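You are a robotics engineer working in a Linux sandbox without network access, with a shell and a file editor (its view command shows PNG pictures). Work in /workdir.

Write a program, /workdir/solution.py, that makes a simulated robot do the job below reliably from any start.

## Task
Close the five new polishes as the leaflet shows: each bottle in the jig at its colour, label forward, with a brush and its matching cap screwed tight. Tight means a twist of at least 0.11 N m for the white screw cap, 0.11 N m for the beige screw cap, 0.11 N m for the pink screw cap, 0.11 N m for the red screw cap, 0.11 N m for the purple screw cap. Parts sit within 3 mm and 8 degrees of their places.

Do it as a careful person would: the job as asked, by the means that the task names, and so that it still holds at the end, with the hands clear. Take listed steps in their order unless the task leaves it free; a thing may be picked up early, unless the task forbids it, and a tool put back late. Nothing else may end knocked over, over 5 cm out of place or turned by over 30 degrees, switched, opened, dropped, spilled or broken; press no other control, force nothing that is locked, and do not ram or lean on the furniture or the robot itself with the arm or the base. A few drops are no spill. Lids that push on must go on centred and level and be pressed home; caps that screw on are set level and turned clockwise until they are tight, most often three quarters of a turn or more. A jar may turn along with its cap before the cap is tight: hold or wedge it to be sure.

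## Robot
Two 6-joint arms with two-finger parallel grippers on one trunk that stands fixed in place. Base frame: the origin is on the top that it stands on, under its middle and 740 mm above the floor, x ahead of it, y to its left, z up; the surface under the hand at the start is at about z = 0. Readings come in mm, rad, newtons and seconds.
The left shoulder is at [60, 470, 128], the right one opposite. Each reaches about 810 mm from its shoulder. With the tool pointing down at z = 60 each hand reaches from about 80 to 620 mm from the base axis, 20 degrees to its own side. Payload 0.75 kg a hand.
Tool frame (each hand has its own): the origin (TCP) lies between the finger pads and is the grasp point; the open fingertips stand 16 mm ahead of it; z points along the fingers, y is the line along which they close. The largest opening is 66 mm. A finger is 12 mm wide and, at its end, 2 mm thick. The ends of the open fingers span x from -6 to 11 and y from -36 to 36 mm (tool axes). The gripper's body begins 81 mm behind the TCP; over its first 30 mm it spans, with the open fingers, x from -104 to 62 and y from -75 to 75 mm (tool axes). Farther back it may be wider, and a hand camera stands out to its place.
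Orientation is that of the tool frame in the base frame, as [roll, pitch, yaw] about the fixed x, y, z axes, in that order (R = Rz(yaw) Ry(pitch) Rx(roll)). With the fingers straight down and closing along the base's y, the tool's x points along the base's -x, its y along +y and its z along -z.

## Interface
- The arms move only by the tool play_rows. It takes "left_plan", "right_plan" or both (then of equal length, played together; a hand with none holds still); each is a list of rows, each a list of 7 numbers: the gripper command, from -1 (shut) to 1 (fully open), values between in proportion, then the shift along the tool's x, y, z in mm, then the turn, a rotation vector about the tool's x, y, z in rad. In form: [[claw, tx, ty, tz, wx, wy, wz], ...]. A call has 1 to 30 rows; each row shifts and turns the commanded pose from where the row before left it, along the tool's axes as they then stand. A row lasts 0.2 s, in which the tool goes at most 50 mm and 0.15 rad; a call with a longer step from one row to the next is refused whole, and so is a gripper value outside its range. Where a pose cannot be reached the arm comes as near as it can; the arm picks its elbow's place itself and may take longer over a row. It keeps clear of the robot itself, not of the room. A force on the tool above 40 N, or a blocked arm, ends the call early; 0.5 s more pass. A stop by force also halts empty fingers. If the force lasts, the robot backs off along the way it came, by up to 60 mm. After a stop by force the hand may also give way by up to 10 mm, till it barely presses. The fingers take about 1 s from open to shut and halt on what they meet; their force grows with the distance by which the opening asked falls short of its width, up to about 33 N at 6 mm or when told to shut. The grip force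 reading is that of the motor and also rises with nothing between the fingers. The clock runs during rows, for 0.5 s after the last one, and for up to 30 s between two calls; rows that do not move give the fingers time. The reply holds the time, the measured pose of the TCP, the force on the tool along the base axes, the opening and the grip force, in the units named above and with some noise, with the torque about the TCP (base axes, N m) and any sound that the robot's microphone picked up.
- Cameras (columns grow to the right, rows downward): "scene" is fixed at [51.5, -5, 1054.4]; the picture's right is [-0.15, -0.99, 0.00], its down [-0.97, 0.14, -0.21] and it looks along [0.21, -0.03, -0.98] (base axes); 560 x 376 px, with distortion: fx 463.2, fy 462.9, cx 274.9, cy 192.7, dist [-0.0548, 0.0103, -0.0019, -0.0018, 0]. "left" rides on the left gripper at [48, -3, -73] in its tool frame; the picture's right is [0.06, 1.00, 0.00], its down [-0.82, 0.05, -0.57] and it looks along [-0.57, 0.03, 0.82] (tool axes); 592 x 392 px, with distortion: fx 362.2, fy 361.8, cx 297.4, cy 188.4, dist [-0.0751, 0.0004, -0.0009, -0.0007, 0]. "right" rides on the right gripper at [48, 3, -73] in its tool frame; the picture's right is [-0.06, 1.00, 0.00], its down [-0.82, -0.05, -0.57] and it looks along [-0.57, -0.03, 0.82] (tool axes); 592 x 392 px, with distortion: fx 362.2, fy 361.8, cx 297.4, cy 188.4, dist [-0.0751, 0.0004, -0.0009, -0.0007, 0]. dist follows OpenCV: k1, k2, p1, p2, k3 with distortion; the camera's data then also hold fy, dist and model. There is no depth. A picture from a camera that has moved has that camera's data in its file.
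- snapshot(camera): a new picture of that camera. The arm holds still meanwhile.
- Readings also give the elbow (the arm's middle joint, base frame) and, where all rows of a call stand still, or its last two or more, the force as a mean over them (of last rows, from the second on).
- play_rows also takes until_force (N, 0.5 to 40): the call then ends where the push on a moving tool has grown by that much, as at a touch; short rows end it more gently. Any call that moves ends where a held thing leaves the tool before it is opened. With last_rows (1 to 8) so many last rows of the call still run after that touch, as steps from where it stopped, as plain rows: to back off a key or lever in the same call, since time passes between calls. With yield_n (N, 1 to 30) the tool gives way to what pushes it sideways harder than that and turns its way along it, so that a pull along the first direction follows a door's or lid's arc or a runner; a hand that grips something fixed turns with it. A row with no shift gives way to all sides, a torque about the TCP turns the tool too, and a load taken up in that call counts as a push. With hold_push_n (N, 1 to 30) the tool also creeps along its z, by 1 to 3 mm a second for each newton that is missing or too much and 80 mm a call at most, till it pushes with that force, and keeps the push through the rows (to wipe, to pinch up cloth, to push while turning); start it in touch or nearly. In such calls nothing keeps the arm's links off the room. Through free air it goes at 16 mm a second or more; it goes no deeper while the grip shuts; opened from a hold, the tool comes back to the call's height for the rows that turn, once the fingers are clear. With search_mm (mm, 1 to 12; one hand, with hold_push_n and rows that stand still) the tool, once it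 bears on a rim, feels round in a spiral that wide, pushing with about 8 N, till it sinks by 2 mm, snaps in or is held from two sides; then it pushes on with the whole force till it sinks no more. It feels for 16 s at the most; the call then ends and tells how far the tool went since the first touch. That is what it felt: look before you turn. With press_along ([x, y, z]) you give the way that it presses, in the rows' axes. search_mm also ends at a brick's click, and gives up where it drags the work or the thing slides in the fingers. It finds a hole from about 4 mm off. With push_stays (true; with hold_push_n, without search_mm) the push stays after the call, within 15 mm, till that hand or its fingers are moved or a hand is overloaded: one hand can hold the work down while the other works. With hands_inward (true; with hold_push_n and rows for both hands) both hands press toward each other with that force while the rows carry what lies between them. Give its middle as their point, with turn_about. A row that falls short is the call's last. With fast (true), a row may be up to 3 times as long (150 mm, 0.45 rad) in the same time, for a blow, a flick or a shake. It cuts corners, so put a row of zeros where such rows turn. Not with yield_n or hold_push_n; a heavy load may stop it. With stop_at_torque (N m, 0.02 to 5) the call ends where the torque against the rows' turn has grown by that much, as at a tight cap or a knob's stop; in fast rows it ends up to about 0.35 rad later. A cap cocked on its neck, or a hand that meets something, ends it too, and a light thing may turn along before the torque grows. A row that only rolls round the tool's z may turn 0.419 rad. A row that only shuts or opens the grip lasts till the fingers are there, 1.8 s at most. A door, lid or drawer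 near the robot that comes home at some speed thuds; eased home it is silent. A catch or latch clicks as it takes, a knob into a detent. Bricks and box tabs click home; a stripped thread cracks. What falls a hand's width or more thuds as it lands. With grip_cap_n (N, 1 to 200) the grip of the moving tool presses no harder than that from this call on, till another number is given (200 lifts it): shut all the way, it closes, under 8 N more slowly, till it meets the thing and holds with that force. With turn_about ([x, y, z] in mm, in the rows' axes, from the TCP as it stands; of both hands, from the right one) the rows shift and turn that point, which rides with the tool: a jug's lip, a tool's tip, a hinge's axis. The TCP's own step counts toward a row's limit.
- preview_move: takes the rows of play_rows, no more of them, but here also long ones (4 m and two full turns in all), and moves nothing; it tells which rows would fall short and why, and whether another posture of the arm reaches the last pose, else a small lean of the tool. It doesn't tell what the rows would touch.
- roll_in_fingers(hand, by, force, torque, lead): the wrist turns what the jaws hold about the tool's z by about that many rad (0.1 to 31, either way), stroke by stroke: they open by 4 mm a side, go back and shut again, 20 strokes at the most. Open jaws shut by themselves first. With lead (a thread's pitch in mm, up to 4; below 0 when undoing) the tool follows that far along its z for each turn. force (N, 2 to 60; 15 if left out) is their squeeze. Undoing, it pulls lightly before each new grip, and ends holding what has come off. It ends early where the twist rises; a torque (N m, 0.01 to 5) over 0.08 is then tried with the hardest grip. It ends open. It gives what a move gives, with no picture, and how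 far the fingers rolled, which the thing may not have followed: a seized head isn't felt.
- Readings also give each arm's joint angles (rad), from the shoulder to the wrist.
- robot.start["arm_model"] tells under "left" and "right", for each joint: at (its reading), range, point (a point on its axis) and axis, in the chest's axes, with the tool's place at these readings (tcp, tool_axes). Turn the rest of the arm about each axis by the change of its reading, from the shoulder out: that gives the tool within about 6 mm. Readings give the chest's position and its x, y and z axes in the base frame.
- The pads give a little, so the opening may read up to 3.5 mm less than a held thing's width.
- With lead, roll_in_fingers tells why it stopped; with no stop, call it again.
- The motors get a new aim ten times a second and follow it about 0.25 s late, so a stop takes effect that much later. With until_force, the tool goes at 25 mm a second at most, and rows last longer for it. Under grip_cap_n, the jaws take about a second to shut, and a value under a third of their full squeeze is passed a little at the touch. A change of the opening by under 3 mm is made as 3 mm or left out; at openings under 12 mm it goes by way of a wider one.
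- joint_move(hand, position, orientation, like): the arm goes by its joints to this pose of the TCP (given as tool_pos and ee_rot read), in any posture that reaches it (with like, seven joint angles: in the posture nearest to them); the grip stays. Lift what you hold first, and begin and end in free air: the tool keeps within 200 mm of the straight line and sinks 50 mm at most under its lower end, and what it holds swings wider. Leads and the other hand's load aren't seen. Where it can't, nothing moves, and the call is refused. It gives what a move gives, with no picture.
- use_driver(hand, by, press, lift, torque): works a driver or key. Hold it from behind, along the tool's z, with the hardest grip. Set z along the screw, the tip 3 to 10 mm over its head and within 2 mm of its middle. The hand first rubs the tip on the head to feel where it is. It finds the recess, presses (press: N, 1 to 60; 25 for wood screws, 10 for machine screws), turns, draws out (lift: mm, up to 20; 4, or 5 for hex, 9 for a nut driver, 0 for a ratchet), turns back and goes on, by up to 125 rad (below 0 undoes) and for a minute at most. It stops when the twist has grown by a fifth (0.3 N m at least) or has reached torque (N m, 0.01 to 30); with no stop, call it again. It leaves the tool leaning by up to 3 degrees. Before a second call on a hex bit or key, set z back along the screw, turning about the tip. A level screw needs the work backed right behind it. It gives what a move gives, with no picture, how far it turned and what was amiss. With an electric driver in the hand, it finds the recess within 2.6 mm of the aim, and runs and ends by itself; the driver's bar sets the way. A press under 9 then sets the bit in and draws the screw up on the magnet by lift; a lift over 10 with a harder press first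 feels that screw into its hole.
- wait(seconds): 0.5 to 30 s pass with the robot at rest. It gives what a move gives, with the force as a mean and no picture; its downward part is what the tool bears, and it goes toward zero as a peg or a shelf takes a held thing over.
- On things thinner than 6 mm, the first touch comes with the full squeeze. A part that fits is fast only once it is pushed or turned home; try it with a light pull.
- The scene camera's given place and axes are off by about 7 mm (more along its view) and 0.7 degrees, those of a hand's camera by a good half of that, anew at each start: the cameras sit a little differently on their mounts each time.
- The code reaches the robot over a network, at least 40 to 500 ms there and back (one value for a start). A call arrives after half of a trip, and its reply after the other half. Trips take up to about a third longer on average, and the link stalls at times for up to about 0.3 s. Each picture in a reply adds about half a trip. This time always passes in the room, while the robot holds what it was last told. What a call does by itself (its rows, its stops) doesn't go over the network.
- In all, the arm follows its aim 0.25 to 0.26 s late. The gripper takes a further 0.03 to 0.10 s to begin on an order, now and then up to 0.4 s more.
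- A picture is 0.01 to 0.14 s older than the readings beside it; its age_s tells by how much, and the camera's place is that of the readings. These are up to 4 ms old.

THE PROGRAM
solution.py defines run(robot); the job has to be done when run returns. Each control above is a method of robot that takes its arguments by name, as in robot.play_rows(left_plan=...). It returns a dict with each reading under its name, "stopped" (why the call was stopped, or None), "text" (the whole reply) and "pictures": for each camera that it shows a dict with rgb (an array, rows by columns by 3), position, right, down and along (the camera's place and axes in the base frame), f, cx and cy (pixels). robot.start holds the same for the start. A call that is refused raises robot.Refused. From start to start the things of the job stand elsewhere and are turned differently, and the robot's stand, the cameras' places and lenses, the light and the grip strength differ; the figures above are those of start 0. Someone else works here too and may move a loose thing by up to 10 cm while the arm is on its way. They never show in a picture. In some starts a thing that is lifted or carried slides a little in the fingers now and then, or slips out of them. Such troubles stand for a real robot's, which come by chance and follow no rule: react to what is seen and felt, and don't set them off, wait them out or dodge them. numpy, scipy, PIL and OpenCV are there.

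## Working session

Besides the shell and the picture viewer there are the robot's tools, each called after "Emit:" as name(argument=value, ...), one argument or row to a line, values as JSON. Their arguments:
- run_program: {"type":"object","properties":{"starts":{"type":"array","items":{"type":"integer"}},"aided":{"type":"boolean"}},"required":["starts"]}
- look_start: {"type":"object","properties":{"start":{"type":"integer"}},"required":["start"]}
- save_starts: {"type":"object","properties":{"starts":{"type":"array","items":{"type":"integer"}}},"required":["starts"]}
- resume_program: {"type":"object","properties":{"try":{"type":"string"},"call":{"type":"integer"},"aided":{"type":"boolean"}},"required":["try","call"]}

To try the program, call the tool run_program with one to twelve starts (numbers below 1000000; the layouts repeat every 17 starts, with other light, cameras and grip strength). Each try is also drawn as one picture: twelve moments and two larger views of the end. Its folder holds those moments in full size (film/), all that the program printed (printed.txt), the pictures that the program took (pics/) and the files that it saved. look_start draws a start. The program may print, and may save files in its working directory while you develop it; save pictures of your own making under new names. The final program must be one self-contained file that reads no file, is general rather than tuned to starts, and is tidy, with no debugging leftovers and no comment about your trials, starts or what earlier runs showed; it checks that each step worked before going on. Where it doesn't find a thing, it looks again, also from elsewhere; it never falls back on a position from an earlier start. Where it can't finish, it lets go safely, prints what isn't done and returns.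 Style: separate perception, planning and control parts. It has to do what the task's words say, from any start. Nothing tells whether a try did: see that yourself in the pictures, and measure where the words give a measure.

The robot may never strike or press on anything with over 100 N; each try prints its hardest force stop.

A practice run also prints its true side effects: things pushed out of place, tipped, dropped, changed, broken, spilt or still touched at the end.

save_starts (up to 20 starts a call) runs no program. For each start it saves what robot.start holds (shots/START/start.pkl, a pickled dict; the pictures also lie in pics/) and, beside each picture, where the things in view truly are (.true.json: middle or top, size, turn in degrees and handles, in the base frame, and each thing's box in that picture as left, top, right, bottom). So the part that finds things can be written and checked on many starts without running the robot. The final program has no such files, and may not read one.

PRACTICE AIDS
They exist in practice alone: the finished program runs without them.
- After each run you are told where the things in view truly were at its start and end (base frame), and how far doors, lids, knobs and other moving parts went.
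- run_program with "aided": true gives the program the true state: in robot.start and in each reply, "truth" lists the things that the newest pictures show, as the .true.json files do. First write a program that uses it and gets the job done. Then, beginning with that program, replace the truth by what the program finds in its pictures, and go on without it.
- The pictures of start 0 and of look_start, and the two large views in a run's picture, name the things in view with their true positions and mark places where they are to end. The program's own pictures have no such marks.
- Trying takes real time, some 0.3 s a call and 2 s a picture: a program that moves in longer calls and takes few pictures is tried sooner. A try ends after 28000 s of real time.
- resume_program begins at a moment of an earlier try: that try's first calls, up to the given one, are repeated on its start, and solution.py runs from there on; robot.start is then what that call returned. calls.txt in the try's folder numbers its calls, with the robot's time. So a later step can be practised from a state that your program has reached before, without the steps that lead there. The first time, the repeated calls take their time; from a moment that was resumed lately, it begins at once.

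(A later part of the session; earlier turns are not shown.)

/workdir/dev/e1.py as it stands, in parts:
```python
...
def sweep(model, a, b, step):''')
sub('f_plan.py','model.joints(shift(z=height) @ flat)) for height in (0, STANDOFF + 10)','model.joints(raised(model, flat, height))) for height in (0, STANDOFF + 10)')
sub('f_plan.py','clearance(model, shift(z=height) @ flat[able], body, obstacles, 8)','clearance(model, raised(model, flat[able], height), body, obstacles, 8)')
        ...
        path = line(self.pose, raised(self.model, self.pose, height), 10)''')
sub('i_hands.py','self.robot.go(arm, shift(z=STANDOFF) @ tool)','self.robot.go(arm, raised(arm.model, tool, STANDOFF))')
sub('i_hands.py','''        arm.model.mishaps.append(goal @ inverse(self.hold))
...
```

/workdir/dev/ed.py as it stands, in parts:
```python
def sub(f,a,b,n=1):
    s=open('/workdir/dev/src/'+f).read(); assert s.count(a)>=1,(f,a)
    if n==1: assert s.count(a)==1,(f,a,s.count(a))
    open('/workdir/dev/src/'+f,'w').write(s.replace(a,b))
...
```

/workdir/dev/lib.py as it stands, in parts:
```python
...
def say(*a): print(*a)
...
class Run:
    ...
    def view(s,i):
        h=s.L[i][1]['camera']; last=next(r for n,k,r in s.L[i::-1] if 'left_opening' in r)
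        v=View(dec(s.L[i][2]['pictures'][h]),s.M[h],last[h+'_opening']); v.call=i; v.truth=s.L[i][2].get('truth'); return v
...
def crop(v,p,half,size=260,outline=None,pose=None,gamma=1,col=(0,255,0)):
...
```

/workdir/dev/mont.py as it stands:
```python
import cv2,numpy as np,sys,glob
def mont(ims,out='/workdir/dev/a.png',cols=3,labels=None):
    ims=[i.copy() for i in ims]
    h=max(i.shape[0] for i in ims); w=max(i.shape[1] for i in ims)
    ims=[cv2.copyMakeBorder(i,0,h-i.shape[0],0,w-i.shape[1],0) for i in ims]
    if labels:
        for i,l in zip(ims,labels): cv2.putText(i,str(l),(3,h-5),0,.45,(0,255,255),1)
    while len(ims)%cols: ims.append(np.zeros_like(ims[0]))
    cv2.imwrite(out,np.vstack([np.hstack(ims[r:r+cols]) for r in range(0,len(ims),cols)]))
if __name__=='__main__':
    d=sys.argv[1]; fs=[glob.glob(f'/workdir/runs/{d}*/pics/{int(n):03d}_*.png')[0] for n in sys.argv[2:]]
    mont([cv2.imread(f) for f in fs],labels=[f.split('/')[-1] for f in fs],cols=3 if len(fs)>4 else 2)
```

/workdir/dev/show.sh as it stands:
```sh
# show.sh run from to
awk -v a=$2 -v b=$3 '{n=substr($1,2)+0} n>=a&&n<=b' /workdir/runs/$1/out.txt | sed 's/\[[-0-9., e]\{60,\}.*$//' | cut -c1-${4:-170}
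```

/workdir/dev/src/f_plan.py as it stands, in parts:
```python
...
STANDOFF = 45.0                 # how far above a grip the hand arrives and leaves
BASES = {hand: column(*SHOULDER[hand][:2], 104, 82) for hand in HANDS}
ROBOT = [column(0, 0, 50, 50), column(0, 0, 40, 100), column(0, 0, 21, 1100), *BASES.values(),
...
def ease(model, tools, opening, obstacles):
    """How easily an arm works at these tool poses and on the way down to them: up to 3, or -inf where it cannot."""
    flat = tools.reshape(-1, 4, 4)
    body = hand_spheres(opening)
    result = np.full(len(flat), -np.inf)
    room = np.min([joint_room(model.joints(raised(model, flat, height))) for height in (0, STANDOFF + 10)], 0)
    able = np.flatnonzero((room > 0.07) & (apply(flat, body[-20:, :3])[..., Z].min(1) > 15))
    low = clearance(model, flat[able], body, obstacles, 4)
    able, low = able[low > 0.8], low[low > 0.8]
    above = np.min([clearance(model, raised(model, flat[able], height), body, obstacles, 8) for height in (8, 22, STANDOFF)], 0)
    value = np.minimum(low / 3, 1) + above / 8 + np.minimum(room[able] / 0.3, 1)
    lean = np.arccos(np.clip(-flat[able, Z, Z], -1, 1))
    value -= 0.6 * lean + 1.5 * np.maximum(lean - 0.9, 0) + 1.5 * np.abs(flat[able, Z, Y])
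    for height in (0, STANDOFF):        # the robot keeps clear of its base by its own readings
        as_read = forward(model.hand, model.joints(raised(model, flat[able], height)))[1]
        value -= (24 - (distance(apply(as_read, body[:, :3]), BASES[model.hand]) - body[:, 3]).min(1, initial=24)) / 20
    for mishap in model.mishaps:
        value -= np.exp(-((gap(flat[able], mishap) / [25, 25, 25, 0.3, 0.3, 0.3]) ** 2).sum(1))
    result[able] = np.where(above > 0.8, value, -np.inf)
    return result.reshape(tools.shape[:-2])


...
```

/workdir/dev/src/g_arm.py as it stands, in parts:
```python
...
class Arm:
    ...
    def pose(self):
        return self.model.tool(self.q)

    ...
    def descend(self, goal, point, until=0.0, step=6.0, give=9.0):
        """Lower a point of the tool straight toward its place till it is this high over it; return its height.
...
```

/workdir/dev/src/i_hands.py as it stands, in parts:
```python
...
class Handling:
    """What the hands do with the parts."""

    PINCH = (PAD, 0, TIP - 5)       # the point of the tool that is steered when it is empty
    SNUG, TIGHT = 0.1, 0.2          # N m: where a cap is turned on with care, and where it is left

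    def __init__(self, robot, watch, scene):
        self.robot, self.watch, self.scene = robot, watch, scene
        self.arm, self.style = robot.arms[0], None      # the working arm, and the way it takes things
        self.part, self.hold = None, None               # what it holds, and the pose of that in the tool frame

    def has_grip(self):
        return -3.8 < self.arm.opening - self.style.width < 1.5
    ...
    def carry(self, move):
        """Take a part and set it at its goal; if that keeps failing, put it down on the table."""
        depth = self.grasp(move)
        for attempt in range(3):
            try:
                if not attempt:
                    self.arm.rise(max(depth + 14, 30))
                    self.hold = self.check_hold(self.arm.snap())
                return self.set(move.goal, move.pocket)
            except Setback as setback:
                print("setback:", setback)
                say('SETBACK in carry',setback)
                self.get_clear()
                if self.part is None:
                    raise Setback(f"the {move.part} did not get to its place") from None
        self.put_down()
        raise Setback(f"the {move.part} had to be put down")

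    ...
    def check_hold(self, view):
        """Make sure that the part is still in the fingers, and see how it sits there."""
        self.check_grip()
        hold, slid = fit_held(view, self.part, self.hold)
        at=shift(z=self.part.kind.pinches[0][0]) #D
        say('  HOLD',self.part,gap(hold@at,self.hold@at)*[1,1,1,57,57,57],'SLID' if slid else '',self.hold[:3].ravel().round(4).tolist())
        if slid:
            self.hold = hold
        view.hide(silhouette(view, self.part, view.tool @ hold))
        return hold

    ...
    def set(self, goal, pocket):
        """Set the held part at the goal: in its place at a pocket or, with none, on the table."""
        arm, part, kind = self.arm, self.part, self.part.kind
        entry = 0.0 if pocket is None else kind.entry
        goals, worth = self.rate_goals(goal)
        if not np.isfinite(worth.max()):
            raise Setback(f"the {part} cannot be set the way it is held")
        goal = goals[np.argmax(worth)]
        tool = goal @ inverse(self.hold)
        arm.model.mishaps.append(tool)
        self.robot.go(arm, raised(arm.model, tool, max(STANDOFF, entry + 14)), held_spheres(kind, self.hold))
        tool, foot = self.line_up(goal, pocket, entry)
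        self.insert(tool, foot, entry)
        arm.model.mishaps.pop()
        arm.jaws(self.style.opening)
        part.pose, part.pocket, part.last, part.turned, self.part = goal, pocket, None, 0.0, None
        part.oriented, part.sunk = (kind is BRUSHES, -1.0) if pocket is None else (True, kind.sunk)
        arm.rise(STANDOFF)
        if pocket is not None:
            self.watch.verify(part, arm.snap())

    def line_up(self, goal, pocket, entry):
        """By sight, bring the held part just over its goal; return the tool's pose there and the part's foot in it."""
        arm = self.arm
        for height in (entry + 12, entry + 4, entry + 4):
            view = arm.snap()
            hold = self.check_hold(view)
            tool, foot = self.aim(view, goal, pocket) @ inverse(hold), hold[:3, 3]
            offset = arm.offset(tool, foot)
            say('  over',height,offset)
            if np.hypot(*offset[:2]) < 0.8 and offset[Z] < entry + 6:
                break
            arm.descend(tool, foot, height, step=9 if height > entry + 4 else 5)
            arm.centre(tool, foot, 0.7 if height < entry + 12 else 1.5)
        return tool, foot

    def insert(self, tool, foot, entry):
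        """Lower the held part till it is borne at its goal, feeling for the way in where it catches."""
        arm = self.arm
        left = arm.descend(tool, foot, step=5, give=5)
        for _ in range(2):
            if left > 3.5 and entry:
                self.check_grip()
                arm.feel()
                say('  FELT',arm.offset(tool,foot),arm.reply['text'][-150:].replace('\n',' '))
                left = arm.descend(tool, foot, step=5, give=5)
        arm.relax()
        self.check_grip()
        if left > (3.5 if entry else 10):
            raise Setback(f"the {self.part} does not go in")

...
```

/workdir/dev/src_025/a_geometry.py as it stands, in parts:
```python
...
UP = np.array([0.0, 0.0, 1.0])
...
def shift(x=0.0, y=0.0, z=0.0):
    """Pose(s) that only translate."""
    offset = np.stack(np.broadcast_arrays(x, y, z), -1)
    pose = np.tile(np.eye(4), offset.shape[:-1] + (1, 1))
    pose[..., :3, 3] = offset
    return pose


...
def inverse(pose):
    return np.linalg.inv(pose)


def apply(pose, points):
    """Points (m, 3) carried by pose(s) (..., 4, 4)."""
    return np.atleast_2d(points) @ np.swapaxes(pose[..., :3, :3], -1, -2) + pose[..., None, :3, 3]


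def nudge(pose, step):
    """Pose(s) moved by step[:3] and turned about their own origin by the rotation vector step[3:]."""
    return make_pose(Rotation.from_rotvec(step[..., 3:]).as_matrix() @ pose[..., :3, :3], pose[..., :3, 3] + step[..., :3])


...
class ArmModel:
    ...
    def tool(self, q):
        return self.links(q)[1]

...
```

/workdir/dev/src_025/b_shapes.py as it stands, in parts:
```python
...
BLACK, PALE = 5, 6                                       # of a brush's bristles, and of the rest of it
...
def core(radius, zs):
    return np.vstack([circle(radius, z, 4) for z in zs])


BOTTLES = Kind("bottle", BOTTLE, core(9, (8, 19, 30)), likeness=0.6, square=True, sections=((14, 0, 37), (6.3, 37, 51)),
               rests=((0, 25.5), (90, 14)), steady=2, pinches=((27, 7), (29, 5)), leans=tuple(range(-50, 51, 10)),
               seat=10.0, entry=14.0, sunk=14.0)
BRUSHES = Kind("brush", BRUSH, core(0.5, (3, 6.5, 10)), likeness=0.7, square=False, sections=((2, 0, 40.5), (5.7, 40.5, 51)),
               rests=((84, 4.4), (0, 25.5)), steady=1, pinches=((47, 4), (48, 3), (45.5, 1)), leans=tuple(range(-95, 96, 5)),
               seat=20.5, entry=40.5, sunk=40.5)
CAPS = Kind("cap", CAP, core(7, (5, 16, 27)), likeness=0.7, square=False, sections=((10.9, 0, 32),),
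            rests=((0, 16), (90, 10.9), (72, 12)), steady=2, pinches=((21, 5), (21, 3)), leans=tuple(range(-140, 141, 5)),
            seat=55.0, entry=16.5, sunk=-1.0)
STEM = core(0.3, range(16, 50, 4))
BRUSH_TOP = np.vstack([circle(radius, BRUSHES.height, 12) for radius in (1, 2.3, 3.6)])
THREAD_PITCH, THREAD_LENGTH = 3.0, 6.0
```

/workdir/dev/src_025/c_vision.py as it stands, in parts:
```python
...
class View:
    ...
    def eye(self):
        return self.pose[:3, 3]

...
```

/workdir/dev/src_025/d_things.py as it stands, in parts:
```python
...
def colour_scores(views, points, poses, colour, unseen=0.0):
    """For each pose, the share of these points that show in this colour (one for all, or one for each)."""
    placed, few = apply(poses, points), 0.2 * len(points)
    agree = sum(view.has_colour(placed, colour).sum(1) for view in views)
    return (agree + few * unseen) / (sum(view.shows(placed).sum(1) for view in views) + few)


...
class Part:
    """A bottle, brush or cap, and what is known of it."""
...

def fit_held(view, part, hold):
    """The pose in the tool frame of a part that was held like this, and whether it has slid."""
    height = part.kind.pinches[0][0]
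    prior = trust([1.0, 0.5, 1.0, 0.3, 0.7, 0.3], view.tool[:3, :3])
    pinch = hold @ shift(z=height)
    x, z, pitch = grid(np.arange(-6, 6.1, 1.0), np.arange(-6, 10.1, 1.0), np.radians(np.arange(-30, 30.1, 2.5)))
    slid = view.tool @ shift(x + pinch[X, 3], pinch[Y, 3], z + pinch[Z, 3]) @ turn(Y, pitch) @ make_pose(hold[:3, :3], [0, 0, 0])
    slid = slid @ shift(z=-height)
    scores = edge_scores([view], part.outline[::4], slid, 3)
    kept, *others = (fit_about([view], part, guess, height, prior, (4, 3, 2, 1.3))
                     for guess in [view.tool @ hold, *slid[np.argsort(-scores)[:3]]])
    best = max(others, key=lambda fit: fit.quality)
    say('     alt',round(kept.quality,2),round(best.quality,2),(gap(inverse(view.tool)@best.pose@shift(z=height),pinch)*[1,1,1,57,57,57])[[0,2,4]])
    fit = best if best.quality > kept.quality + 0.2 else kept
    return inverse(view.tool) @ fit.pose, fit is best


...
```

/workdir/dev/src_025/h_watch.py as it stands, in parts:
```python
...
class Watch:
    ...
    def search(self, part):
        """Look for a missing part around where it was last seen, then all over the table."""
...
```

```bash
cd /workdir/dev; cat > t82.py <<'E'
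import glob,re,numpy as np
for f in sorted(glob.glob('/workdir/runs/02[2-5]_*/out.txt')):
    L=open(f).read().split('\n')
    for i,l in enumerate(L):
        m=re.search(r'alt (\S+) (\S+) (.*)',l)
        if m and float(m.group(2))-float(m.group(1))>0.085:
            print(f.split('/')[3],l.split(']')[0],re.search(r'HOLD (.*?) \[',L[i+1]).group(1),m.group(1),m.group(2),m.group(3),'SLID'*('SLID' in L[i+1]))
E
python t82.py; sh show.sh 025_start43 295 350 200
```

```text
023_start100006 [606 brush 0.58 0.69 [-2.59  3.59 -7.36] 
023_start18 [472 brush 0.62 0.71 [ 4.13 -4.93  5.26] 
023_start18 [480 brush 0.61 0.71 [ 1.39 -0.03  5.22] 
023_start18 [513 white cap 0.6 0.7 [-1.02  1.5   2.91] 
023_start19 [438 brush 0.52 0.61 [  5.59  -2.8  -10.14] 
023_start19 [609 beige cap 0.72 0.81 [-1.43  1.37  2.78] 
023_start21 [386 brush 0.43 0.53 [  5.16   8.82 -14.61] 
023_start22 [457 brush 0.42 0.51 [  6.19   7.83 -14.6 ] 
023_start22 [703 red cap 0.71 0.83 [-2.17  5.07  5.44] 
025_start100011 [642 brush 0.47 0.57 [ -2.03   3.19 -12.3 ] 
025_start100011 [644 brush 0.45 0.56 [ -1.96   3.09 -12.29] 
025_start100011 [649 brush 0.47 0.58 [ -1.94   3.05 -12.29] 
025_start100014 [440 brush 0.62 0.71 [0.3  0.76 5.36] 
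025_start100017 [287 white bottle 0.36 0.63 [ 0.4  11.77 -7.62] SLID
025_start100017 [311 white bottle 0.47 0.65 [ 2.14  2.76 24.37] 
025_start100017 [315 white bottle 0.49 0.64 [ 2.06  2.84 24.57] 
025_start100017 [318 white bottle 0.5 0.65 [ 2.07  2.76 24.52] 
025_start100017 [334 white bottle 0.46 0.66 [ 4.49  4.52 25.11] 
025_start100017 [339 white bottle 0.47 0.65 [ 4.47  4.51 24.96] 
025_start100017 [342 white bottle 0.46 0.65 [ 3.92  4.06 27.45] 
025_start100017 [653 brush 0.48 0.59 [ -3.11   2.89 -17.25] 
025_start25 [456 brush 0.48 0.57 [ 6.52 -3.91 -9.89] 
025_start29 [751 beige cap 0.65 0.79 [ 1.32 -4.44 -7.49] 
025_start29 [757 beige cap 0.66 0.75 [ 1.76 -2.2   2.22] 
025_start36 [290 brush 0.46 0.61 [ 0.17  0.5  10.33] 
025_start36 [295 brush 0.48 0.63 [ 0.11  0.44 10.4 ] 
025_start36 [480 brush 0.48 0.62 [-0.53  0.83  7.64] 
025_start36 [508 brush 0.49 0.58 [-0.57  3.09 -2.16] 
025_start36 [775 beige cap 0.72 0.81 [-1.07  2.54  5.01] 
025_start43 [100 white bottle 0.45 0.58 [1.73 3.57 2.24] 
025_start43 [104 white bottle 0.43 0.57 [1.55 3.37 0.12] 
025_start43 [106 white bottle 0.43 0.56 [1.57 3.39 0.11] 
025_start43 [211 red bottle 0.6 0.69 [-0.01  3.84 -0.11] 
[295]      alt 0.58 0.58 [ 0.95  0.08 -0.04]
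[295]   HOLD brush [ 0.73  0.03  0.39 -0.02  0.07  0.  ]  
[297]      alt 0.59 0.58 [-1.73  3.11  2.46]
[297]   HOLD brush [ 0.11 -0.13 -0.1   0.05  0.41 -0.01]  
[297]   AIM [-0.48  0.02  0.02] 0.78 0.75
[297]   over 52.5 [-0.23 -3.06 40.06]
[297]    descend 52.5 [ 2.   0.5 -0.3]
[299]    centre 3.1/0.0 2.8/-2.4 1.2/0.5
[300]      alt 0.58 0.58 [-2.8   5.1   2.23]
[300]   HOLD brush [ 0.   -0.13  0.07  0.04  0.09 -0.01]  
[300]   AIM [0.01 0.27 0.09] 0.77 0.84
[300]   over 44.5 [ 0.65  0.75 40.45]
[300]    descend 44.5 [-0.4  0.2  0.2]
[301]    centre 1.0/0.0 0.3/0.2
[302]      alt 0.6 0.59 [ 0.32 -0.67  0.  ]
[302]   HOLD brush [ 0.   -0.17  0.06  0.02  0.1  -0.  ]  
[302]   AIM [ 0.08 -0.05  0.03] 0.78 0.83
[302]   over 44.5 [ 0.2   0.35 40.67]
[311]    descend 0.0 3.3/34.0(-2.2,2N) 0.9/29.3(+0.2,1N) 1.0/29.1(+4.7,2N) 1.0/20.0(+0.4,2N) 1.7/12.8(-2.2,1N) 1.0/11.8(+3.3,1N) 0.9/7.3(+2.7,-0N) 0.9/2.8(-0.9,1N) 0.2/-0.8(-0.8,2N) [-0.3  0.3 -0.1]
[315]   SEAT brush [ 0.14 -0.27  0.32] 0.79
[318]   rack [-0.44 -0.04  0.05 -0.   -0.01 -0.05] 0.7 0.7
[318]   follow brush 0 False 0.0 [-0.09 -0.01  1.07] [-0.08 -0.05  0.99 -0.    0.01 -0.  ] 0.78
[320]   rack [-0.22 -0.09  0.09  0.    0.   -0.09] 0.76 0.56
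[320]   follow brush 1 False 0.0 [-0.05 -0.07 -0.89] [-0.22 -0.45  0.32  0.   -0.   -0.  ] 0.92
[320] MOVE brush 3 right  -0.0 0.0 0.0 True 2.9 [ 355.62 -230.73   58.37]
[323]   follow brush 2 False 0.0 [ 0.15  0.31 -0.14] [-0.26  0.    0.99 -0.    0.    0.  ] 0.83
[325]    descend 24 0.6/35.3(+0.9,0N) 0.5/23.7(-0.3,2N) [ 0.1 -0.3 -0. ]
[326]   follow brush 3 False 0.0 [ 0.01 -0.04  0.16] [-0.37 -0.28  1.14 -0.    0.    0.  ] 0.86
[331]    descend 0.0 0.6/16.4(-1.2,3N) 0.5/10.5(-0.4,3N) 0.7/6.5(+1.3,2N) 0.5/2.3(-0.9,2N) 0.8/-0.8(-0.8,2N) [ 0.  -0.1 -0.1]
[332]   gripped brush 10.1 [-1.02 -0.13 -0.98 -0.28 -0.06 -0.03]
[332]   LOST brush [ 355.78 -230.46   58.4 ]
[334]      alt 0.57 0.58 [-0.31  1.79  0.29]
[334]   HOLD brush [ 0.47 -0.03  0.47 -0.04  0.12 -0.  ]  
[337]      alt 0.6 0.61 [-1.09  2.1   7.36]
[337]   HOLD brush [-0.1   0.07  0.14  0.01  0.05  0.  ]  
[337]   AIM [ 0.67 -0.52  0.03] 0.78 0.91
[337]   over 52.5 [-1.76  1.91 57.27]
[338]    descend 52.5 1.0/49.5(-3.0,2N) [ 0.4  0.3 -0.1]
[339]      alt 0.63 0.66 [-0.95  1.98  7.62]
[339]   HOLD brush [-0.1   0.02  0.13 -0.01  0.05 -0.  ]  
[339]   AIM [ 0.84 -0.41  0.08] 0.8 0.83
[339]   over 44.5 [ 0.82 -0.12 49.46]
[340]    descend 44.5 1.1/39.8(-4.7,2N) [ 0.3 -0.3 -0. ]
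[341]    centre 1.1/-0.0 0.8/-0.3
[342]      alt 0.64 0.69 [ 3.46 -4.16  2.75]
[342]   HOLD brush [0.01 0.07 0.1  0.01 0.02 0.  ]  
[342]   AIM [ 0.87 -0.49  0.1 ] 0.81 0.82
[342]   over 44.5 [-0.19 -0.63 39.5 ]
[347]    descend 0.0 1.5/34.5(-0.1,2N) 0.9/26.5(-3.1,1N) 0.7/22.0(-0.1,1N) 2.0/21.7(+4.1,1N) 2.1/20.8(+7.6,1N) [-0.5  0.2  0.4]
[348]   FELT [ 0.61  3.25 -0.9 ] ent since the first touch: [-0.8, 0.7, -0.5] chest position: [0.0, -0.2, 128.1] chest axes: [[1.0, 0.0, 0.0001], [0.0, 1.0, 0.0], [-0.0001, 0.0, 1.0]]
[348]    descend 0.0 [-2.   1.   0.2]
```

```bash
cd /workdir/dev; cat > t83.py <<'E'
from lib import *
import re,ast,lib
cases=[('025_start36',480),('025_start29',751),('023_start22',703),('025_start100011',642),('025_start100017',653),('025_start43',104),('023_start100006',606),('025_start36',508)]
ims=[]
for run,i in cases:
    R=Run(run); l=[l for l in R.out.split('\n') if l.startswith(f'[{i}]') and 'HOLD' in l][0]
    a=[l for l in R.out.split('\n') if l.startswith(f'[{i}]') and 'alt' in l][0]
    name=re.search(r'HOLD (.*?) \[',l).group(1); kind={'brush':BRUSHES,'cap':CAPS,'bottle':BOTTLES}[name.split()[-1]]
    hold=np.eye(4); hold[:3]=np.array(ast.literal_eval(l[l.rindex('['):])).reshape(3,4)
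    v=R.view(i); h=kind.pinches[0][0]; x,z,p=map(float,re.search(r'\[([^\]]*)\]$',a).group(1).split())
    d=np.array(re.search(r'HOLD .*? \[(.*?)\]',l).group(1).split(),float)/[1,1,1,57,57,57]
    kept=nudge(hold@shift(z=h),d)@shift(z=-h); alt=nudge(hold@shift(z=h),np.array([x,d[1],z,0,p/57,0]))@shift(z=-h)
    c=apply(v.tool@hold,[0,0,kind.height/2])[0]
    ims.append(np.hstack([crop(v,c,34,420,kind.outline,v.tool@H,gamma=0.8) for H in (kept,alt)])); cv2.putText(ims[-1],f'{run} {i}',(5,15),0,0.5,(0,255,255),1)
cv2.imwrite('a.png',np.vstack([np.hstack(ims[j:j+2]) for j in range(0,8,2)]))
E
python t83.py
```

```text
(no output)
```

View /workdir/dev/a.png

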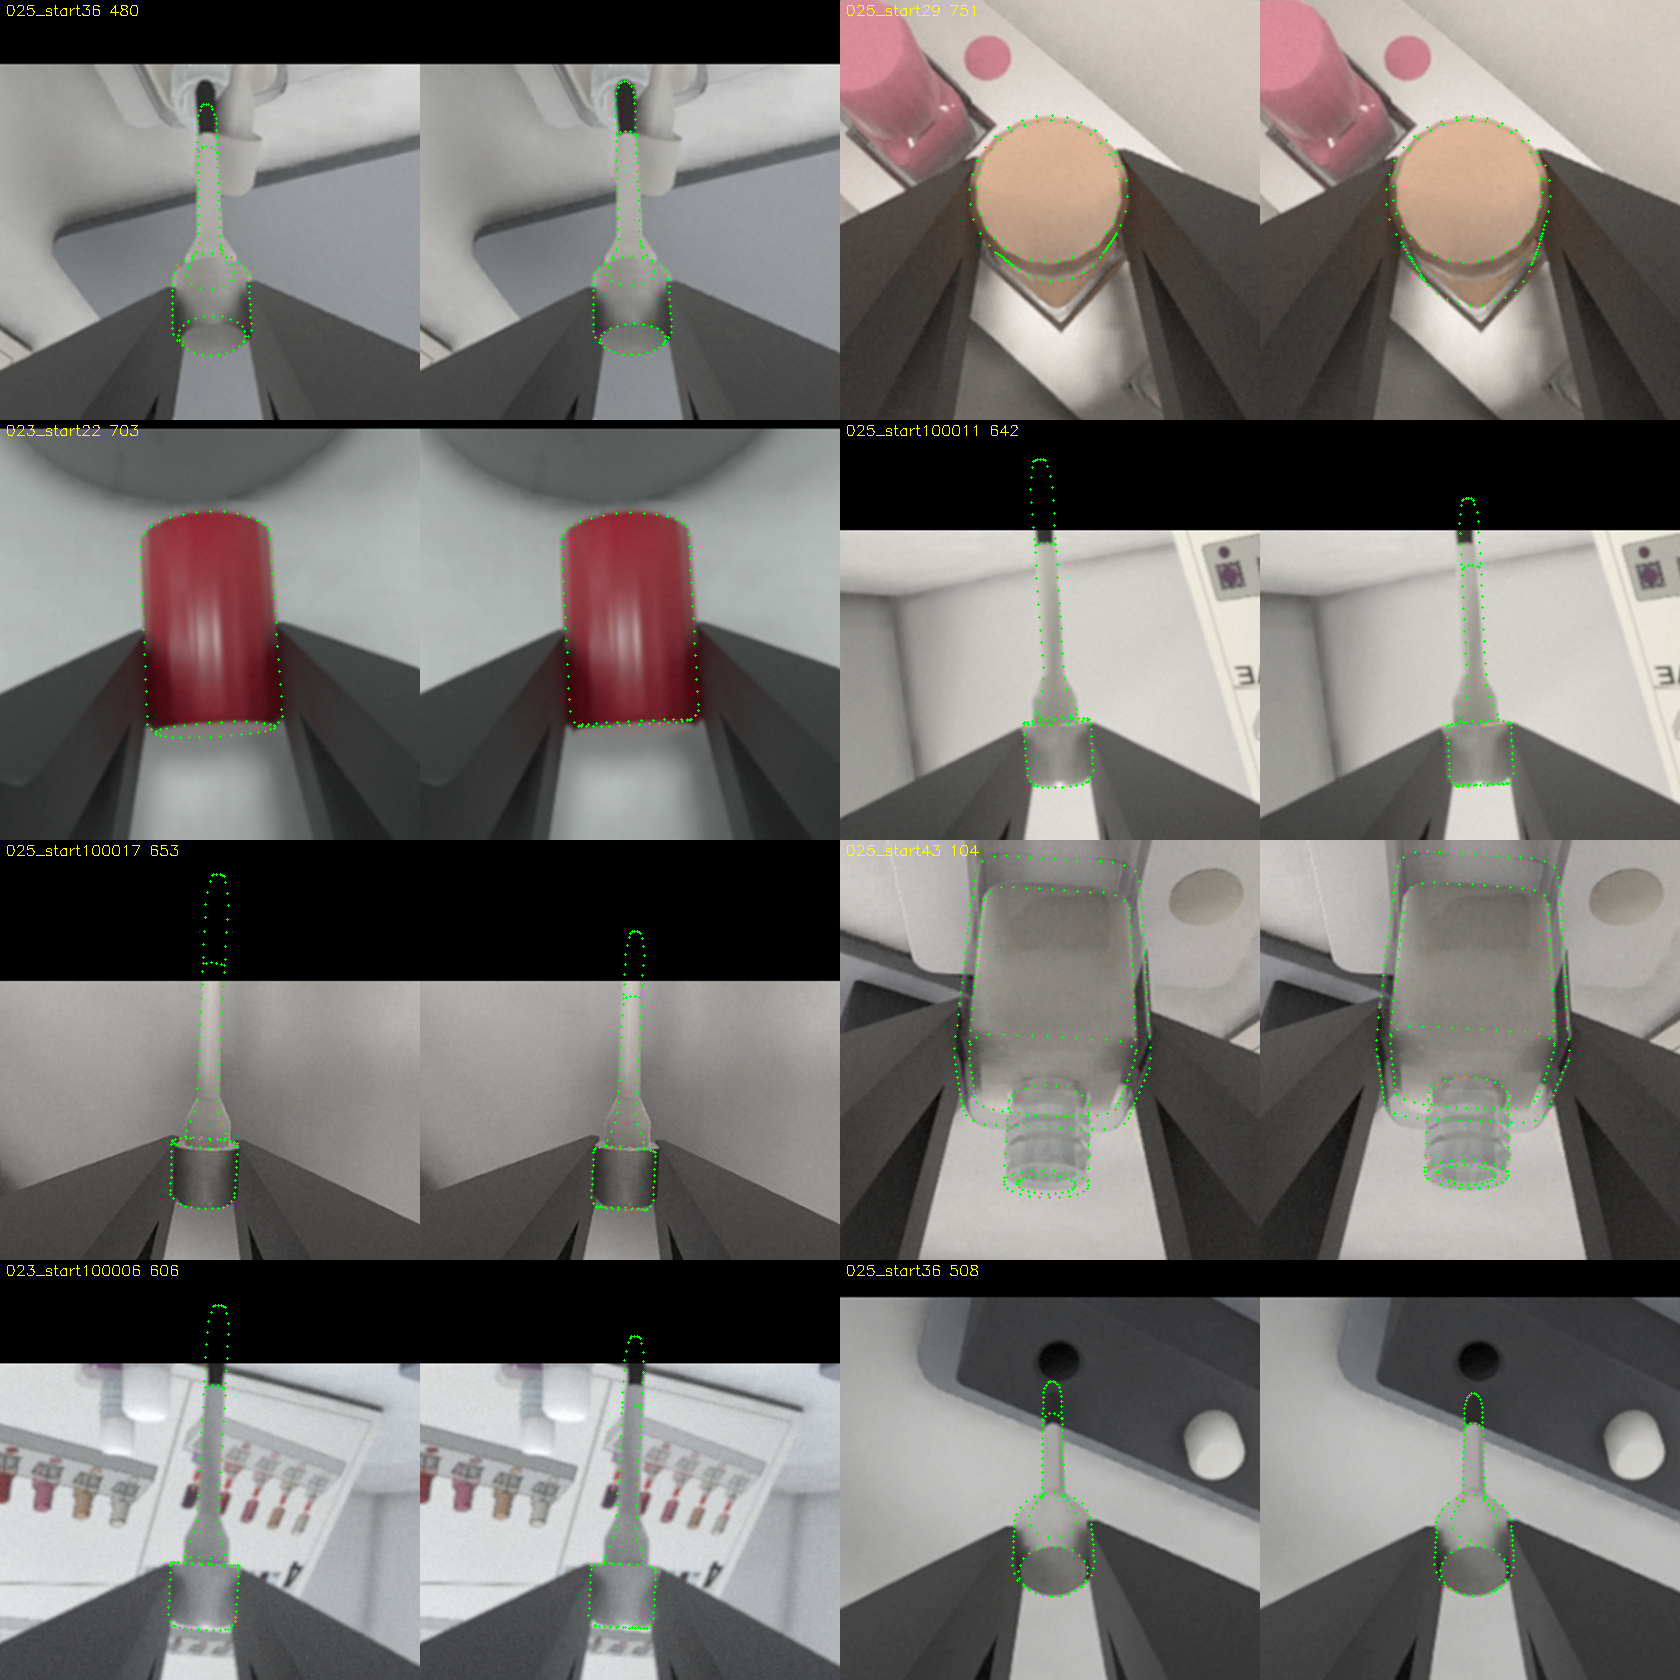

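```bash
cd /workdir/dev; cat > t84.py <<'E'
import glob,re,numpy as np
for f in sorted(glob.glob('/workdir/runs/02[2-5]_*/out.txt')):
    L=open(f).read().split('\n')
    for i,l in enumerate(L):
        m=re.search(r'MOVE (.*?) (\d) (left|right)',l)
        if m: kind=m.group(1).split()[-1]; pk=m.group(2)
        if 'FELT' in l:
            j=i-1
            while 'descend' not in L[j]: j-=1
            tr=re.findall(r'\S+/\S+\(.*?\)',L[j]); k=i+1
            nxt=next(x for x in L[i+1:] if re.search('FELT|SEAT|SETBACK',x))
            print(f.split('/')[3][4:],l.split(']')[0],kind,pk,' '.join(tr[-2:]),re.search(r'FELT (\[.*?\])',l).group(1),'->',re.sub(r'\s+',' ',nxt)[:50] if 'FELT' not in nxt else 'FELT')
E
python t84.py; sed -n 1,196p src/c_vision.py | grep -n "def \|class " 
```

```text
start100005 [114 bottle 4 1.1/13.9(+1.4,2N) 1.1/12.9(+3.6,15N) [-0.29  0.29  0.33] -> [118] SEAT purple bottle [-0.2 0.04 0.48] 0.83
start100007 [459 brush 3 1.1/12.6(+4.7,-1N) 1.6/11.2(+7.4,1N) [ 1.43  2.69 -0.75] -> [463] SEAT brush [-0.04 -0.04 0.05] 0.78
start100007 [869 cap 1 1.3/6.4(+3.0,5N) 1.7/6.4(+6.2,8N) [-0.79 -1.15  0.37] -> [873] SEAT beige cap [-0.33 -0.38 0.62] 0.89
start100007 [934 cap 0 1.0/5.9(+1.9,5N) 1.0/5.7(+2.8,8N) [ 0.04 -1.2   0.85] -> [938] SEAT white cap [-0.63 -0.02 1.36] 0.74
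start18 [530 cap 0 1.2/5.6(+2.7,2N) 1.3/5.5(+5.4,4N) [-0.87  0.41 -0.37] -> [534] SEAT white cap [-1.21 0.41 0.04] 0.22
start18 [611 cap 1 0.4/5.5(+2.7,2N) 0.9/5.3(+5.3,6N) [0.76 1.57 0.34] -> [615] SEAT beige cap [0.5 0.34 0.83] 0.72
start18 [857 cap 4 0.9/5.0(+1.8,5N) 1.0/4.7(+3.9,9N) [ 0.36  0.06 -0.65] -> [861] SEAT purple cap [-0.48 0.76 0.23] 1.09
start19 [112 bottle 4 0.2/12.7(+3.6,2N) 0.3/12.6(+7.7,8N) [-0.57  0.02  1.06] -> [117] SEAT purple bottle [-0.53 0.29 0.47] 0.79
start19 [550 cap 0 1.4/6.9(+2.6,2N) 1.8/6.2(+5.4,5N) [ 0.61 -0.25 -0.13] -> [554] SEAT white cap [-0.36 -1.02 0.35] 0.98
start19 [778 cap 3 0.1/7.1(+2.7,5N) 0.3/7.0(+6.1,9N) [-1.11  1.44  1.17] -> [784] SEAT red cap [0.27 0.11 0.71] 0.76
start21 [623 cap 2 0.5/5.5(+1.5,4N) 0.6/5.4(+2.7,7N) [-0.93  0.42  0.11] -> [627] SEAT pink cap [-0.64 0.42 0.62] 0.93
start21 [813 cap 0 2.0/6.6(+2.8,6N) 2.5/6.1(+5.6,11N) [ 0.71 -0.21 -0.04] -> [817] SEAT white cap [ 0.99 -0.45 0.49] 0.94
start22 [106 bottle 4 1.3/16.5(+2.8,-1N) 1.5/15.2(+5.7,1N) [ 0.44 -0.2   0.54] -> [110] SEAT purple bottle [ 0.42 -0.59 0.68] 0.9
start22 [202 bottle 2 1.4/13.4(+1.3,4N) 0.8/12.9(+4.0,15N) [-0.26 -0.69  0.51] -> [206] SEAT pink bottle [ 0.61 -0.28 0.5 ] 0.9
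start22 [268 bottle 0 1.1/13.6(+0.2,1N) 1.1/13.1(+4.0,16N) [ 0.16 -0.54  0.69] -> [272] SEAT white bottle [ 0.46 -0.87 1.05] 0.86
start22 [392 brush 2 0.8/25.1(+2.9,2N) 0.5/23.5(+5.5,2N) [1.69 7.03 1.19] -> [397] SEAT brush [-0. 0.14 -0.23] 0.71
start22 [512 cap 0 0.2/16.0(-0.9,-1N) 2.8/17.2(+5.2,1N) [-0.48  2.43 -1.05] -> [516] SEAT white cap [-0.32 -1.13 0.45] 0.94
start22 [582 cap 1 0.5/4.4(+4.4,3N) 1.1/4.5(+8.9,7N) [ 0.2   1.61 -0.37] -> [586] SEAT beige cap [-0.64 0.21 0.09] 0.9
start26 [292 brush 4 0.3/14.8(+1.5,1N) 1.4/15.2(+5.3,1N) [ 1.74  2.62 -0.77] -> [296] SEAT brush [0.87 0.28 0.32] 0.9
start26 [369 brush 2 0.6/27.2(+2.6,1N) 1.4/25.2(+5.2,1N) [ 2.    0.35 -0.39] -> [373] SEAT brush [ 0.42 -1.31 0.15] 0.82
start26 [739 cap 1 0.6/4.6(+1.8,0N) 0.7/4.5(+6.3,1N) [-0.92 -1.49 -0.25] -> [743] SEAT beige cap [-0.38 -0.14 0.27] 0.98
start27 [505 cap 0 0.7/4.4(+1.2,3N) 1.1/4.8(+4.8,8N) [-0.27  1.06 -1.19] -> [509] SEAT white cap [-0.04 -1.43 0.08] 0.98
start100010 [1086 cap 1 0.5/4.9(+0.4,5N) 1.2/4.3(+4.3,11N) [ 0.36 -1.44  0.29] -> [1090] SEAT beige cap [-0.98 0.41 -0.06] 1.0
start100010 [1192 cap 2 1.6/5.9(+1.4,5N) 1.5/5.7(+2.8,8N) [ 1.03  0.28 -0.22] -> [1196] SEAT pink cap [-0.49 -0.27 0.19] 0.91
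start100011 [738 cap 0 0.0/5.8(+2.4,2N) 0.2/5.8(+5.3,4N) [-1.09 -0.44  0.04] -> [742] SEAT white cap [-0.07 0.62 0.46] 0.45
start100011 [813 cap 1 1.8/6.1(+3.0,5N) 1.6/5.9(+5.9,7N) [-0.3  -0.9   0.31] -> [817] SEAT beige cap [ 0.17 -0.05 1.22] 0.7
start100011 [881 cap 2 0.6/5.5(+4.9,7N) 0.3/5.1(+7.3,9N) [-0.64  0.55 -0.4 ] -> [885] SEAT pink cap [0.05 0.74 0.19] 1.0
start100014 [261 bottle 1 2.6/15.4(+2.3,2N) 4.9/15.2(+6.0,13N) [-0.95 -0.24  1.77] -> [267] SEAT beige bottle [-0.3 -0.26 1.04] 0.86
start100014 [1703 cap 0 1.6/6.3(+3.2,-0N) 1.6/6.4(+6.4,2N) [-0.58  4.14  2.01] -> [1708] SEAT white cap [0.27 0.2 0.67] 0.51
start100014 [1846 cap 2 1.1/5.0(+2.3,2N) 1.5/4.9(+7.3,8N) [-0.14  0.25 -0.72] -> [1850] SEAT pink cap [ 0.98 -0.48 0.31] 1.06
start100014 [1919 cap 3 1.2/18.1(+2.1,1N) 1.7/16.7(+5.2,1N) [-0.91 -0.26  0.63] -> [1923] SEAT red cap [ 0.45 -0.44 -0.08] 1.07
start100017 [303 bottle 0 2.7/14.7(+2.1,6N) 4.7/13.2(+5.5,8N) [ 6.45 -0.46 10.03] -> FELT
start100017 [305 bottle 0 3.5/11.2(+4.5,8N) [ 3.82 -0.85 10.48] -> [307] SETBACK in carry the white bottle does not g
start100017 [325 bottle 0 1.5/12.5(+3.6,6N) 5.9/9.3(+4.6,11N) [11.97 -0.74  4.9 ] -> FELT
start100017 [327 bottle 0 11.8/5.4(+5.4,11N) [11.93 -0.24  4.9 ] -> [329] SETBACK in carry the white bottle does not g
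start25 [108 bottle 4 0.8/11.5(+2.1,3N) 0.3/13.5(+5.9,-0N) [-0.73  0.05  0.8 ] -> [112] SEAT purple bottle [ 0.16 -0.6 0.73] 0.82
start25 [507 cap 0 1.2/12.8(-5.0,0N) 1.3/13.7(+5.2,1N) [0.04 3.95 1.35] -> [512] SEAT white cap [-0.6 -0.44 0.73] 0.88
start25 [577 cap 1 0.9/5.3(+0.5,3N) 1.6/5.2(+2.6,8N) [-0.91  0.92 -0.71] -> [581] SEAT beige cap [-0.05 0.27 1.35] 0.71
start28 [181 bottle 2 0.4/9.6(+2.5,-0N) 0.7/7.5(+5.2,1N) [ 0.77 -1.16  0.83] -> [185] SEAT pink bottle [ 0.34 -0.86 0.66] 0.91
start28 [255 bottle 0 0.6/13.1(+3.7,5N) 0.6/13.1(+8.1,10N) [-0.13 -0.33  0.63] -> [259] SEAT white bottle [ 0.59 -0.63 1.24] 0.82
start28 [505 cap 0 1.3/5.6(+4.9,1N) 1.4/5.5(+7.6,6N) [-1.6  -0.5   0.17] -> [509] SEAT white cap [-0.19 -0.1 0.96] 0.74
start28 [683 cap 3 0.6/5.4(+2.5,4N) 0.7/5.2(+5.0,8N) [-0.78  1.21  0.09] -> [687] SEAT red cap [0.82 0.69 0.63] 0.78
start29 [845 cap 0 0.8/5.1(+1.8,5N) 0.6/4.9(+4.2,8N) [ 0.2   0.72 -0.23] -> [849] SEAT white cap [-0.86 -0.17 0.45] 0.92
start32 [279 brush 0 0.9/32.5(+3.0,1N) 1.6/30.2(+5.4,2N) [ 4.01  3.16 -0.58] -> [283] SEAT brush [-0.24 -0.46 -0.45] 0.77
start32 [532 cap 0 0.6/4.6(+1.9,3N) 1.1/4.6(+6.5,8N) [-0.6   0.43 -0.63] -> [536] SEAT white cap [-0.37 0.4 0.29] 0.0
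start32 [613 cap 1 1.3/4.7(+4.7,5N) 1.2/4.3(+9.0,8N) [-0.15 -0.43 -1.04] -> [617] SEAT beige cap [-0.89 0.49 -0.1 ] 1.05
start32 [718 cap 2 0.7/4.8(+0.7,3N) 2.2/4.8(+4.8,8N) [-1.12 -1.54 -0.41] -> [722] SEAT pink cap [-0.57 -0.7 -0.08] 0.99
start32 [868 cap 4 1.5/6.3(+2.3,3N) 1.5/6.3(+5.5,3N) [ 0.92 -1.42  0.68] -> [872] SEAT purple cap [ 0.38 -0.18 0.05] 1.03
start36 [299 brush 0 0.3/38.9(+4.9,5N) 1.7/38.3(+9.2,10N) [-0.33  0.34 25.04] -> FELT
start36 [302 brush 0 1.8/24.6(+3.8,2N) 4.0/23.8(+7.8,2N) [ 0.73  4.25 -0.91] -> [306] SEAT brush [0.13 1.01 0.32] 0.48
start36 [485 brush 0 1.6/26.3(+2.9,2N) 1.0/25.5(+6.5,2N) [ 0.5   2.28 -1.84] -> [489] SEAT brush [-0.31 -0.58 -0.08] 0.68
start36 [715 cap 0 0.4/4.6(-2.8,1N) 1.3/5.2(+5.2,5N) [-0.19  0.95 -0.44] -> [719] SEAT white cap [-0.7 -0.22 0.14] 0.35
start36 [794 cap 1 0.5/4.4(+4.4,7N) 1.1/3.8(+8.3,10N) [-5.89  7.08  0.28] -> [798] SEAT beige cap [ 0.01 -0.67 0.24] 0.93
start36 [869 cap 2 1.7/15.4(+2.9,4N) 2.6/15.4(+6.7,7N) [-1.74  0.38  5.63] -> FELT
start36 [872 cap 2 0.6/4.6(+1.8,6N) 1.3/3.7(+5.5,8N) [-4.94  5.96  0.53] -> [876] SEAT pink cap [ 0.13 -0.74 0.39] 1.0
start36 [950 cap 3 0.1/4.5(+0.2,3N) 1.1/4.9(+4.9,7N) [-0.08  3.97  0.41] -> [954] SEAT red cap [ 0.33 -0.93 0.46] 1.02
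start43 [348 brush 3 2.0/21.7(+4.1,1N) 2.1/20.8(+7.6,1N) [ 0.61  3.25 -0.9 ] -> [352] SEAT brush [0.78 1.27 0.24] 0.77
start43 [513 cap 4 1.1/4.0(+4.0,4N) 1.6/4.0(+8.0,7N) [-1.34  0.68 -1.63] -> [517] SEAT purple cap [-0.68 0.63 -0.26] 1.07
start43 [725 cap 1 0.4/4.9(+4.4,5N) 1.3/4.6(+9.1,14N) [-0.69  1.05 -1.06] -> [729] SEAT beige cap [-0.39 1.23 0.03] 1.02
start43 [845 cap 0 1.0/5.4(+2.6,3N) 0.8/5.1(+5.0,7N) [-0.32 -0.69 -0.59] -> [849] SEAT white cap [ 0.3 -0.98 0.65] 1.01
12:def camera_pose(picture):
17:class View:
22:    def __init__(self, picture, model, opening):
30:    def rgb(self):
33:    def update(self):
45:    def tint(self):
55:    def name_colours(self, tint):
65:    def mask(self, *colours):
69:    def eye(self):
72:    def hide(self, hull):
76:    def project(self, points):
87:    def on_level(self, pixels, z):
95:    def scale(self, points):
100:    def sample(image, pixels, mode=cv2.INTER_LINEAR):
104:    def shows(self, points):
108:    def has_colour(self, points, colour):
111:    def nearest_edges(self, points, tangents, spread):
132:    def edge_map(self, tolerance):
146:def edge_scores(views, outline, poses, tolerance, unseen=0.15):
164:def trust(spread, axes=np.eye(3)):
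171:class Fit:
178:def fit_outline(views, outline, guess, prior, spreads=(5, 3, 2, 1.3, 1)):
```

```bash
cd /workdir/dev; cat > e2.py <<'E'
from ed import *
sub('b_shapes.py','''STEM = core(0.3, range(16, 50, 4))''','''STEM = core(0.3, range(16, 50, 4))
BRISTLES_ON_STEM = np.array([1.5, 3, 4.5, 8, 9.5, 11, 14, 15.5, 17, 18.5])[:, None] * UP, np.repeat([BLACK, PALE], [6, 4])''')
sub('d_things.py','''def fit_held(view, part, hold):
    """The pose in the tool frame of a part that was held like this, and whether it has slid."""
    height''','''def fit_held(view, part, hold, margin):
    """The pose in the tool frame of a part that was held like this, and whether it fits better by the margin as having slid."""
    def merit(fit):
        points, colours = BRISTLES_ON_STEM
        return fit.quality + 0.4 * (part.kind is BRUSHES and colour_scores([view], points, fit.pose[None], colours, 0.8)[0])

    height''')
sub('d_things.py','''    best = max(others, key=lambda fit: fit.quality)
    say('     alt',round(kept.quality,2),round(best.quality,2),''','''    best = max(others, key=merit)
    say('     alt',round(merit(kept),2),round(merit(best),2),''')
sub('d_things.py','fit = best if best.quality > kept.quality + 0.2 else kept','fit = best if merit(best) > merit(kept) + margin else kept')
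sub('i_hands.py','fit_held(view, self.part, self.hold)','fit_held(view, self.part, self.hold, 0.07 if self.doubtful else 0.16)')
sub('i_hands.py','''        self.part, self.hold = None, None               # what it holds, and the pose of that in the tool frame
''','''        self.part, self.hold = None, None               # what it holds, and the pose of that in the tool frame
        self.doubtful = False                           # whether setting that has already failed
''')
sub('i_hands.py','''        for attempt in range(3):
            try:
                if not attempt:''','''        for self.doubtful in (False, True, True):
            try:
                if not self.doubtful:''')
sub('i_hands.py','if left > 3.5 and entry:','if entry and 3.5 < left < self.FIRM:')
sub('i_hands.py','''    SNUG, TIGHT''','''    FIRM = 34.0                     # a part that catches higher over its place would pivot in the fingers if pressed
    SNUG, TIGHT''')
sub('i_hands.py','max(STANDOFF, entry + 14)), held','max(STANDOFF, entry + SAG)), held')
sub('f_plan.py','''BASES = {''','''SAG = 25.0                      # the most by which an outstretched arm arrives too low, and some room
BASES = {''')
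sub('f_plan.py','for height in (0, STANDOFF + 10)], 0)','for height in (0, STANDOFF + 20)], 0)')
sub('i_hands.py','''        for height in (entry + 12, entry + 4, entry + 4):''','''        arm.descend(goal @ inverse(self.hold), self.hold[:3, 3], entry + 16, step=12)
        for height in (entry + 12, entry + 4, entry + 4):''')
E
python e2.py; cat > t85.py <<'E'
from lib import *
import re,ast,lib
out=[]
lib.say=lambda *a: out.append(a)
for f in sorted(glob.glob('/workdir/runs/025_*/out.txt'))+['/workdir/runs/023_start100006/out.txt','/workdir/runs/023_start21/out.txt']:
    run=f.split('/')[3]; R=Run(run); G=[]
    for l in R.out.split('\n'):
        if 'HOLD brush' not in l: continue
        i=int(l[1:l.index(']')]); hold=np.eye(4); hold[:3]=np.array(ast.literal_eval(l[l.rindex('['):])).reshape(3,4)
        fit_held(R.view(i),Part(BRUSHES,BLACK),hold,0.16); a=out[-1]; G.append(a[2]-a[1])
        if G[-1]>0.06: print(run,i,a[1:],flush=True)
    del R
E
python t85.py
```

```text
025_start100010 517 (np.float64(0.57), np.float64(0.68), array([-5.61, -5.26, 24.73]))
025_start100014 693 (np.float64(0.73), np.float64(0.79), array([-4.28,  7.93, -4.87]))
025_start25 375 (np.float64(0.7), np.float64(0.78), array([ 5.55, -1.92, -9.93]))
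025_start25 456 (np.float64(0.67), np.float64(0.76), array([ 6.27, -3.03, -9.9 ]))
025_start29 355 (np.float64(0.69), np.float64(0.75), array([ 4.27, -5.09, -2.42]))
025_start31 358 (np.float64(0.67), np.float64(0.75), array([ 0.53,  8.08, -7.61]))
025_start32 347 (np.float64(0.62), np.float64(0.69), array([ 3.25,  4.05, -7.58]))
025_start36 290 (np.float64(0.72), np.float64(0.99), array([ 0.17,  0.5 , 10.33]))
025_start36 295 (np.float64(0.73), np.float64(1.02), array([ 0.12,  0.44, 10.39]))
025_start36 480 (np.float64(0.77), np.float64(0.98), array([-1.71,  3.03,  9.6 ]))
025_start36 508 (np.float64(0.68), np.float64(0.76), array([-0.57,  3.09, -2.16]))
025_start43 420 (np.float64(0.94), np.float64(1.0), array([-0.73,  3.03,  0.28]))
023_start100006 603 (np.float64(0.8), np.float64(0.87), array([-3.74, -0.13, -9.8 ]))
023_start100006 606 (np.float64(0.76), np.float64(0.83), array([-2.59,  3.6 , -7.36]))
023_start100006 636 (np.float64(0.91), np.float64(0.99), array([-0.45,  2.02, -0.13]))
023_start21 386 (np.float64(0.61), np.float64(0.71), array([  5.15,   8.86, -14.62]))
```

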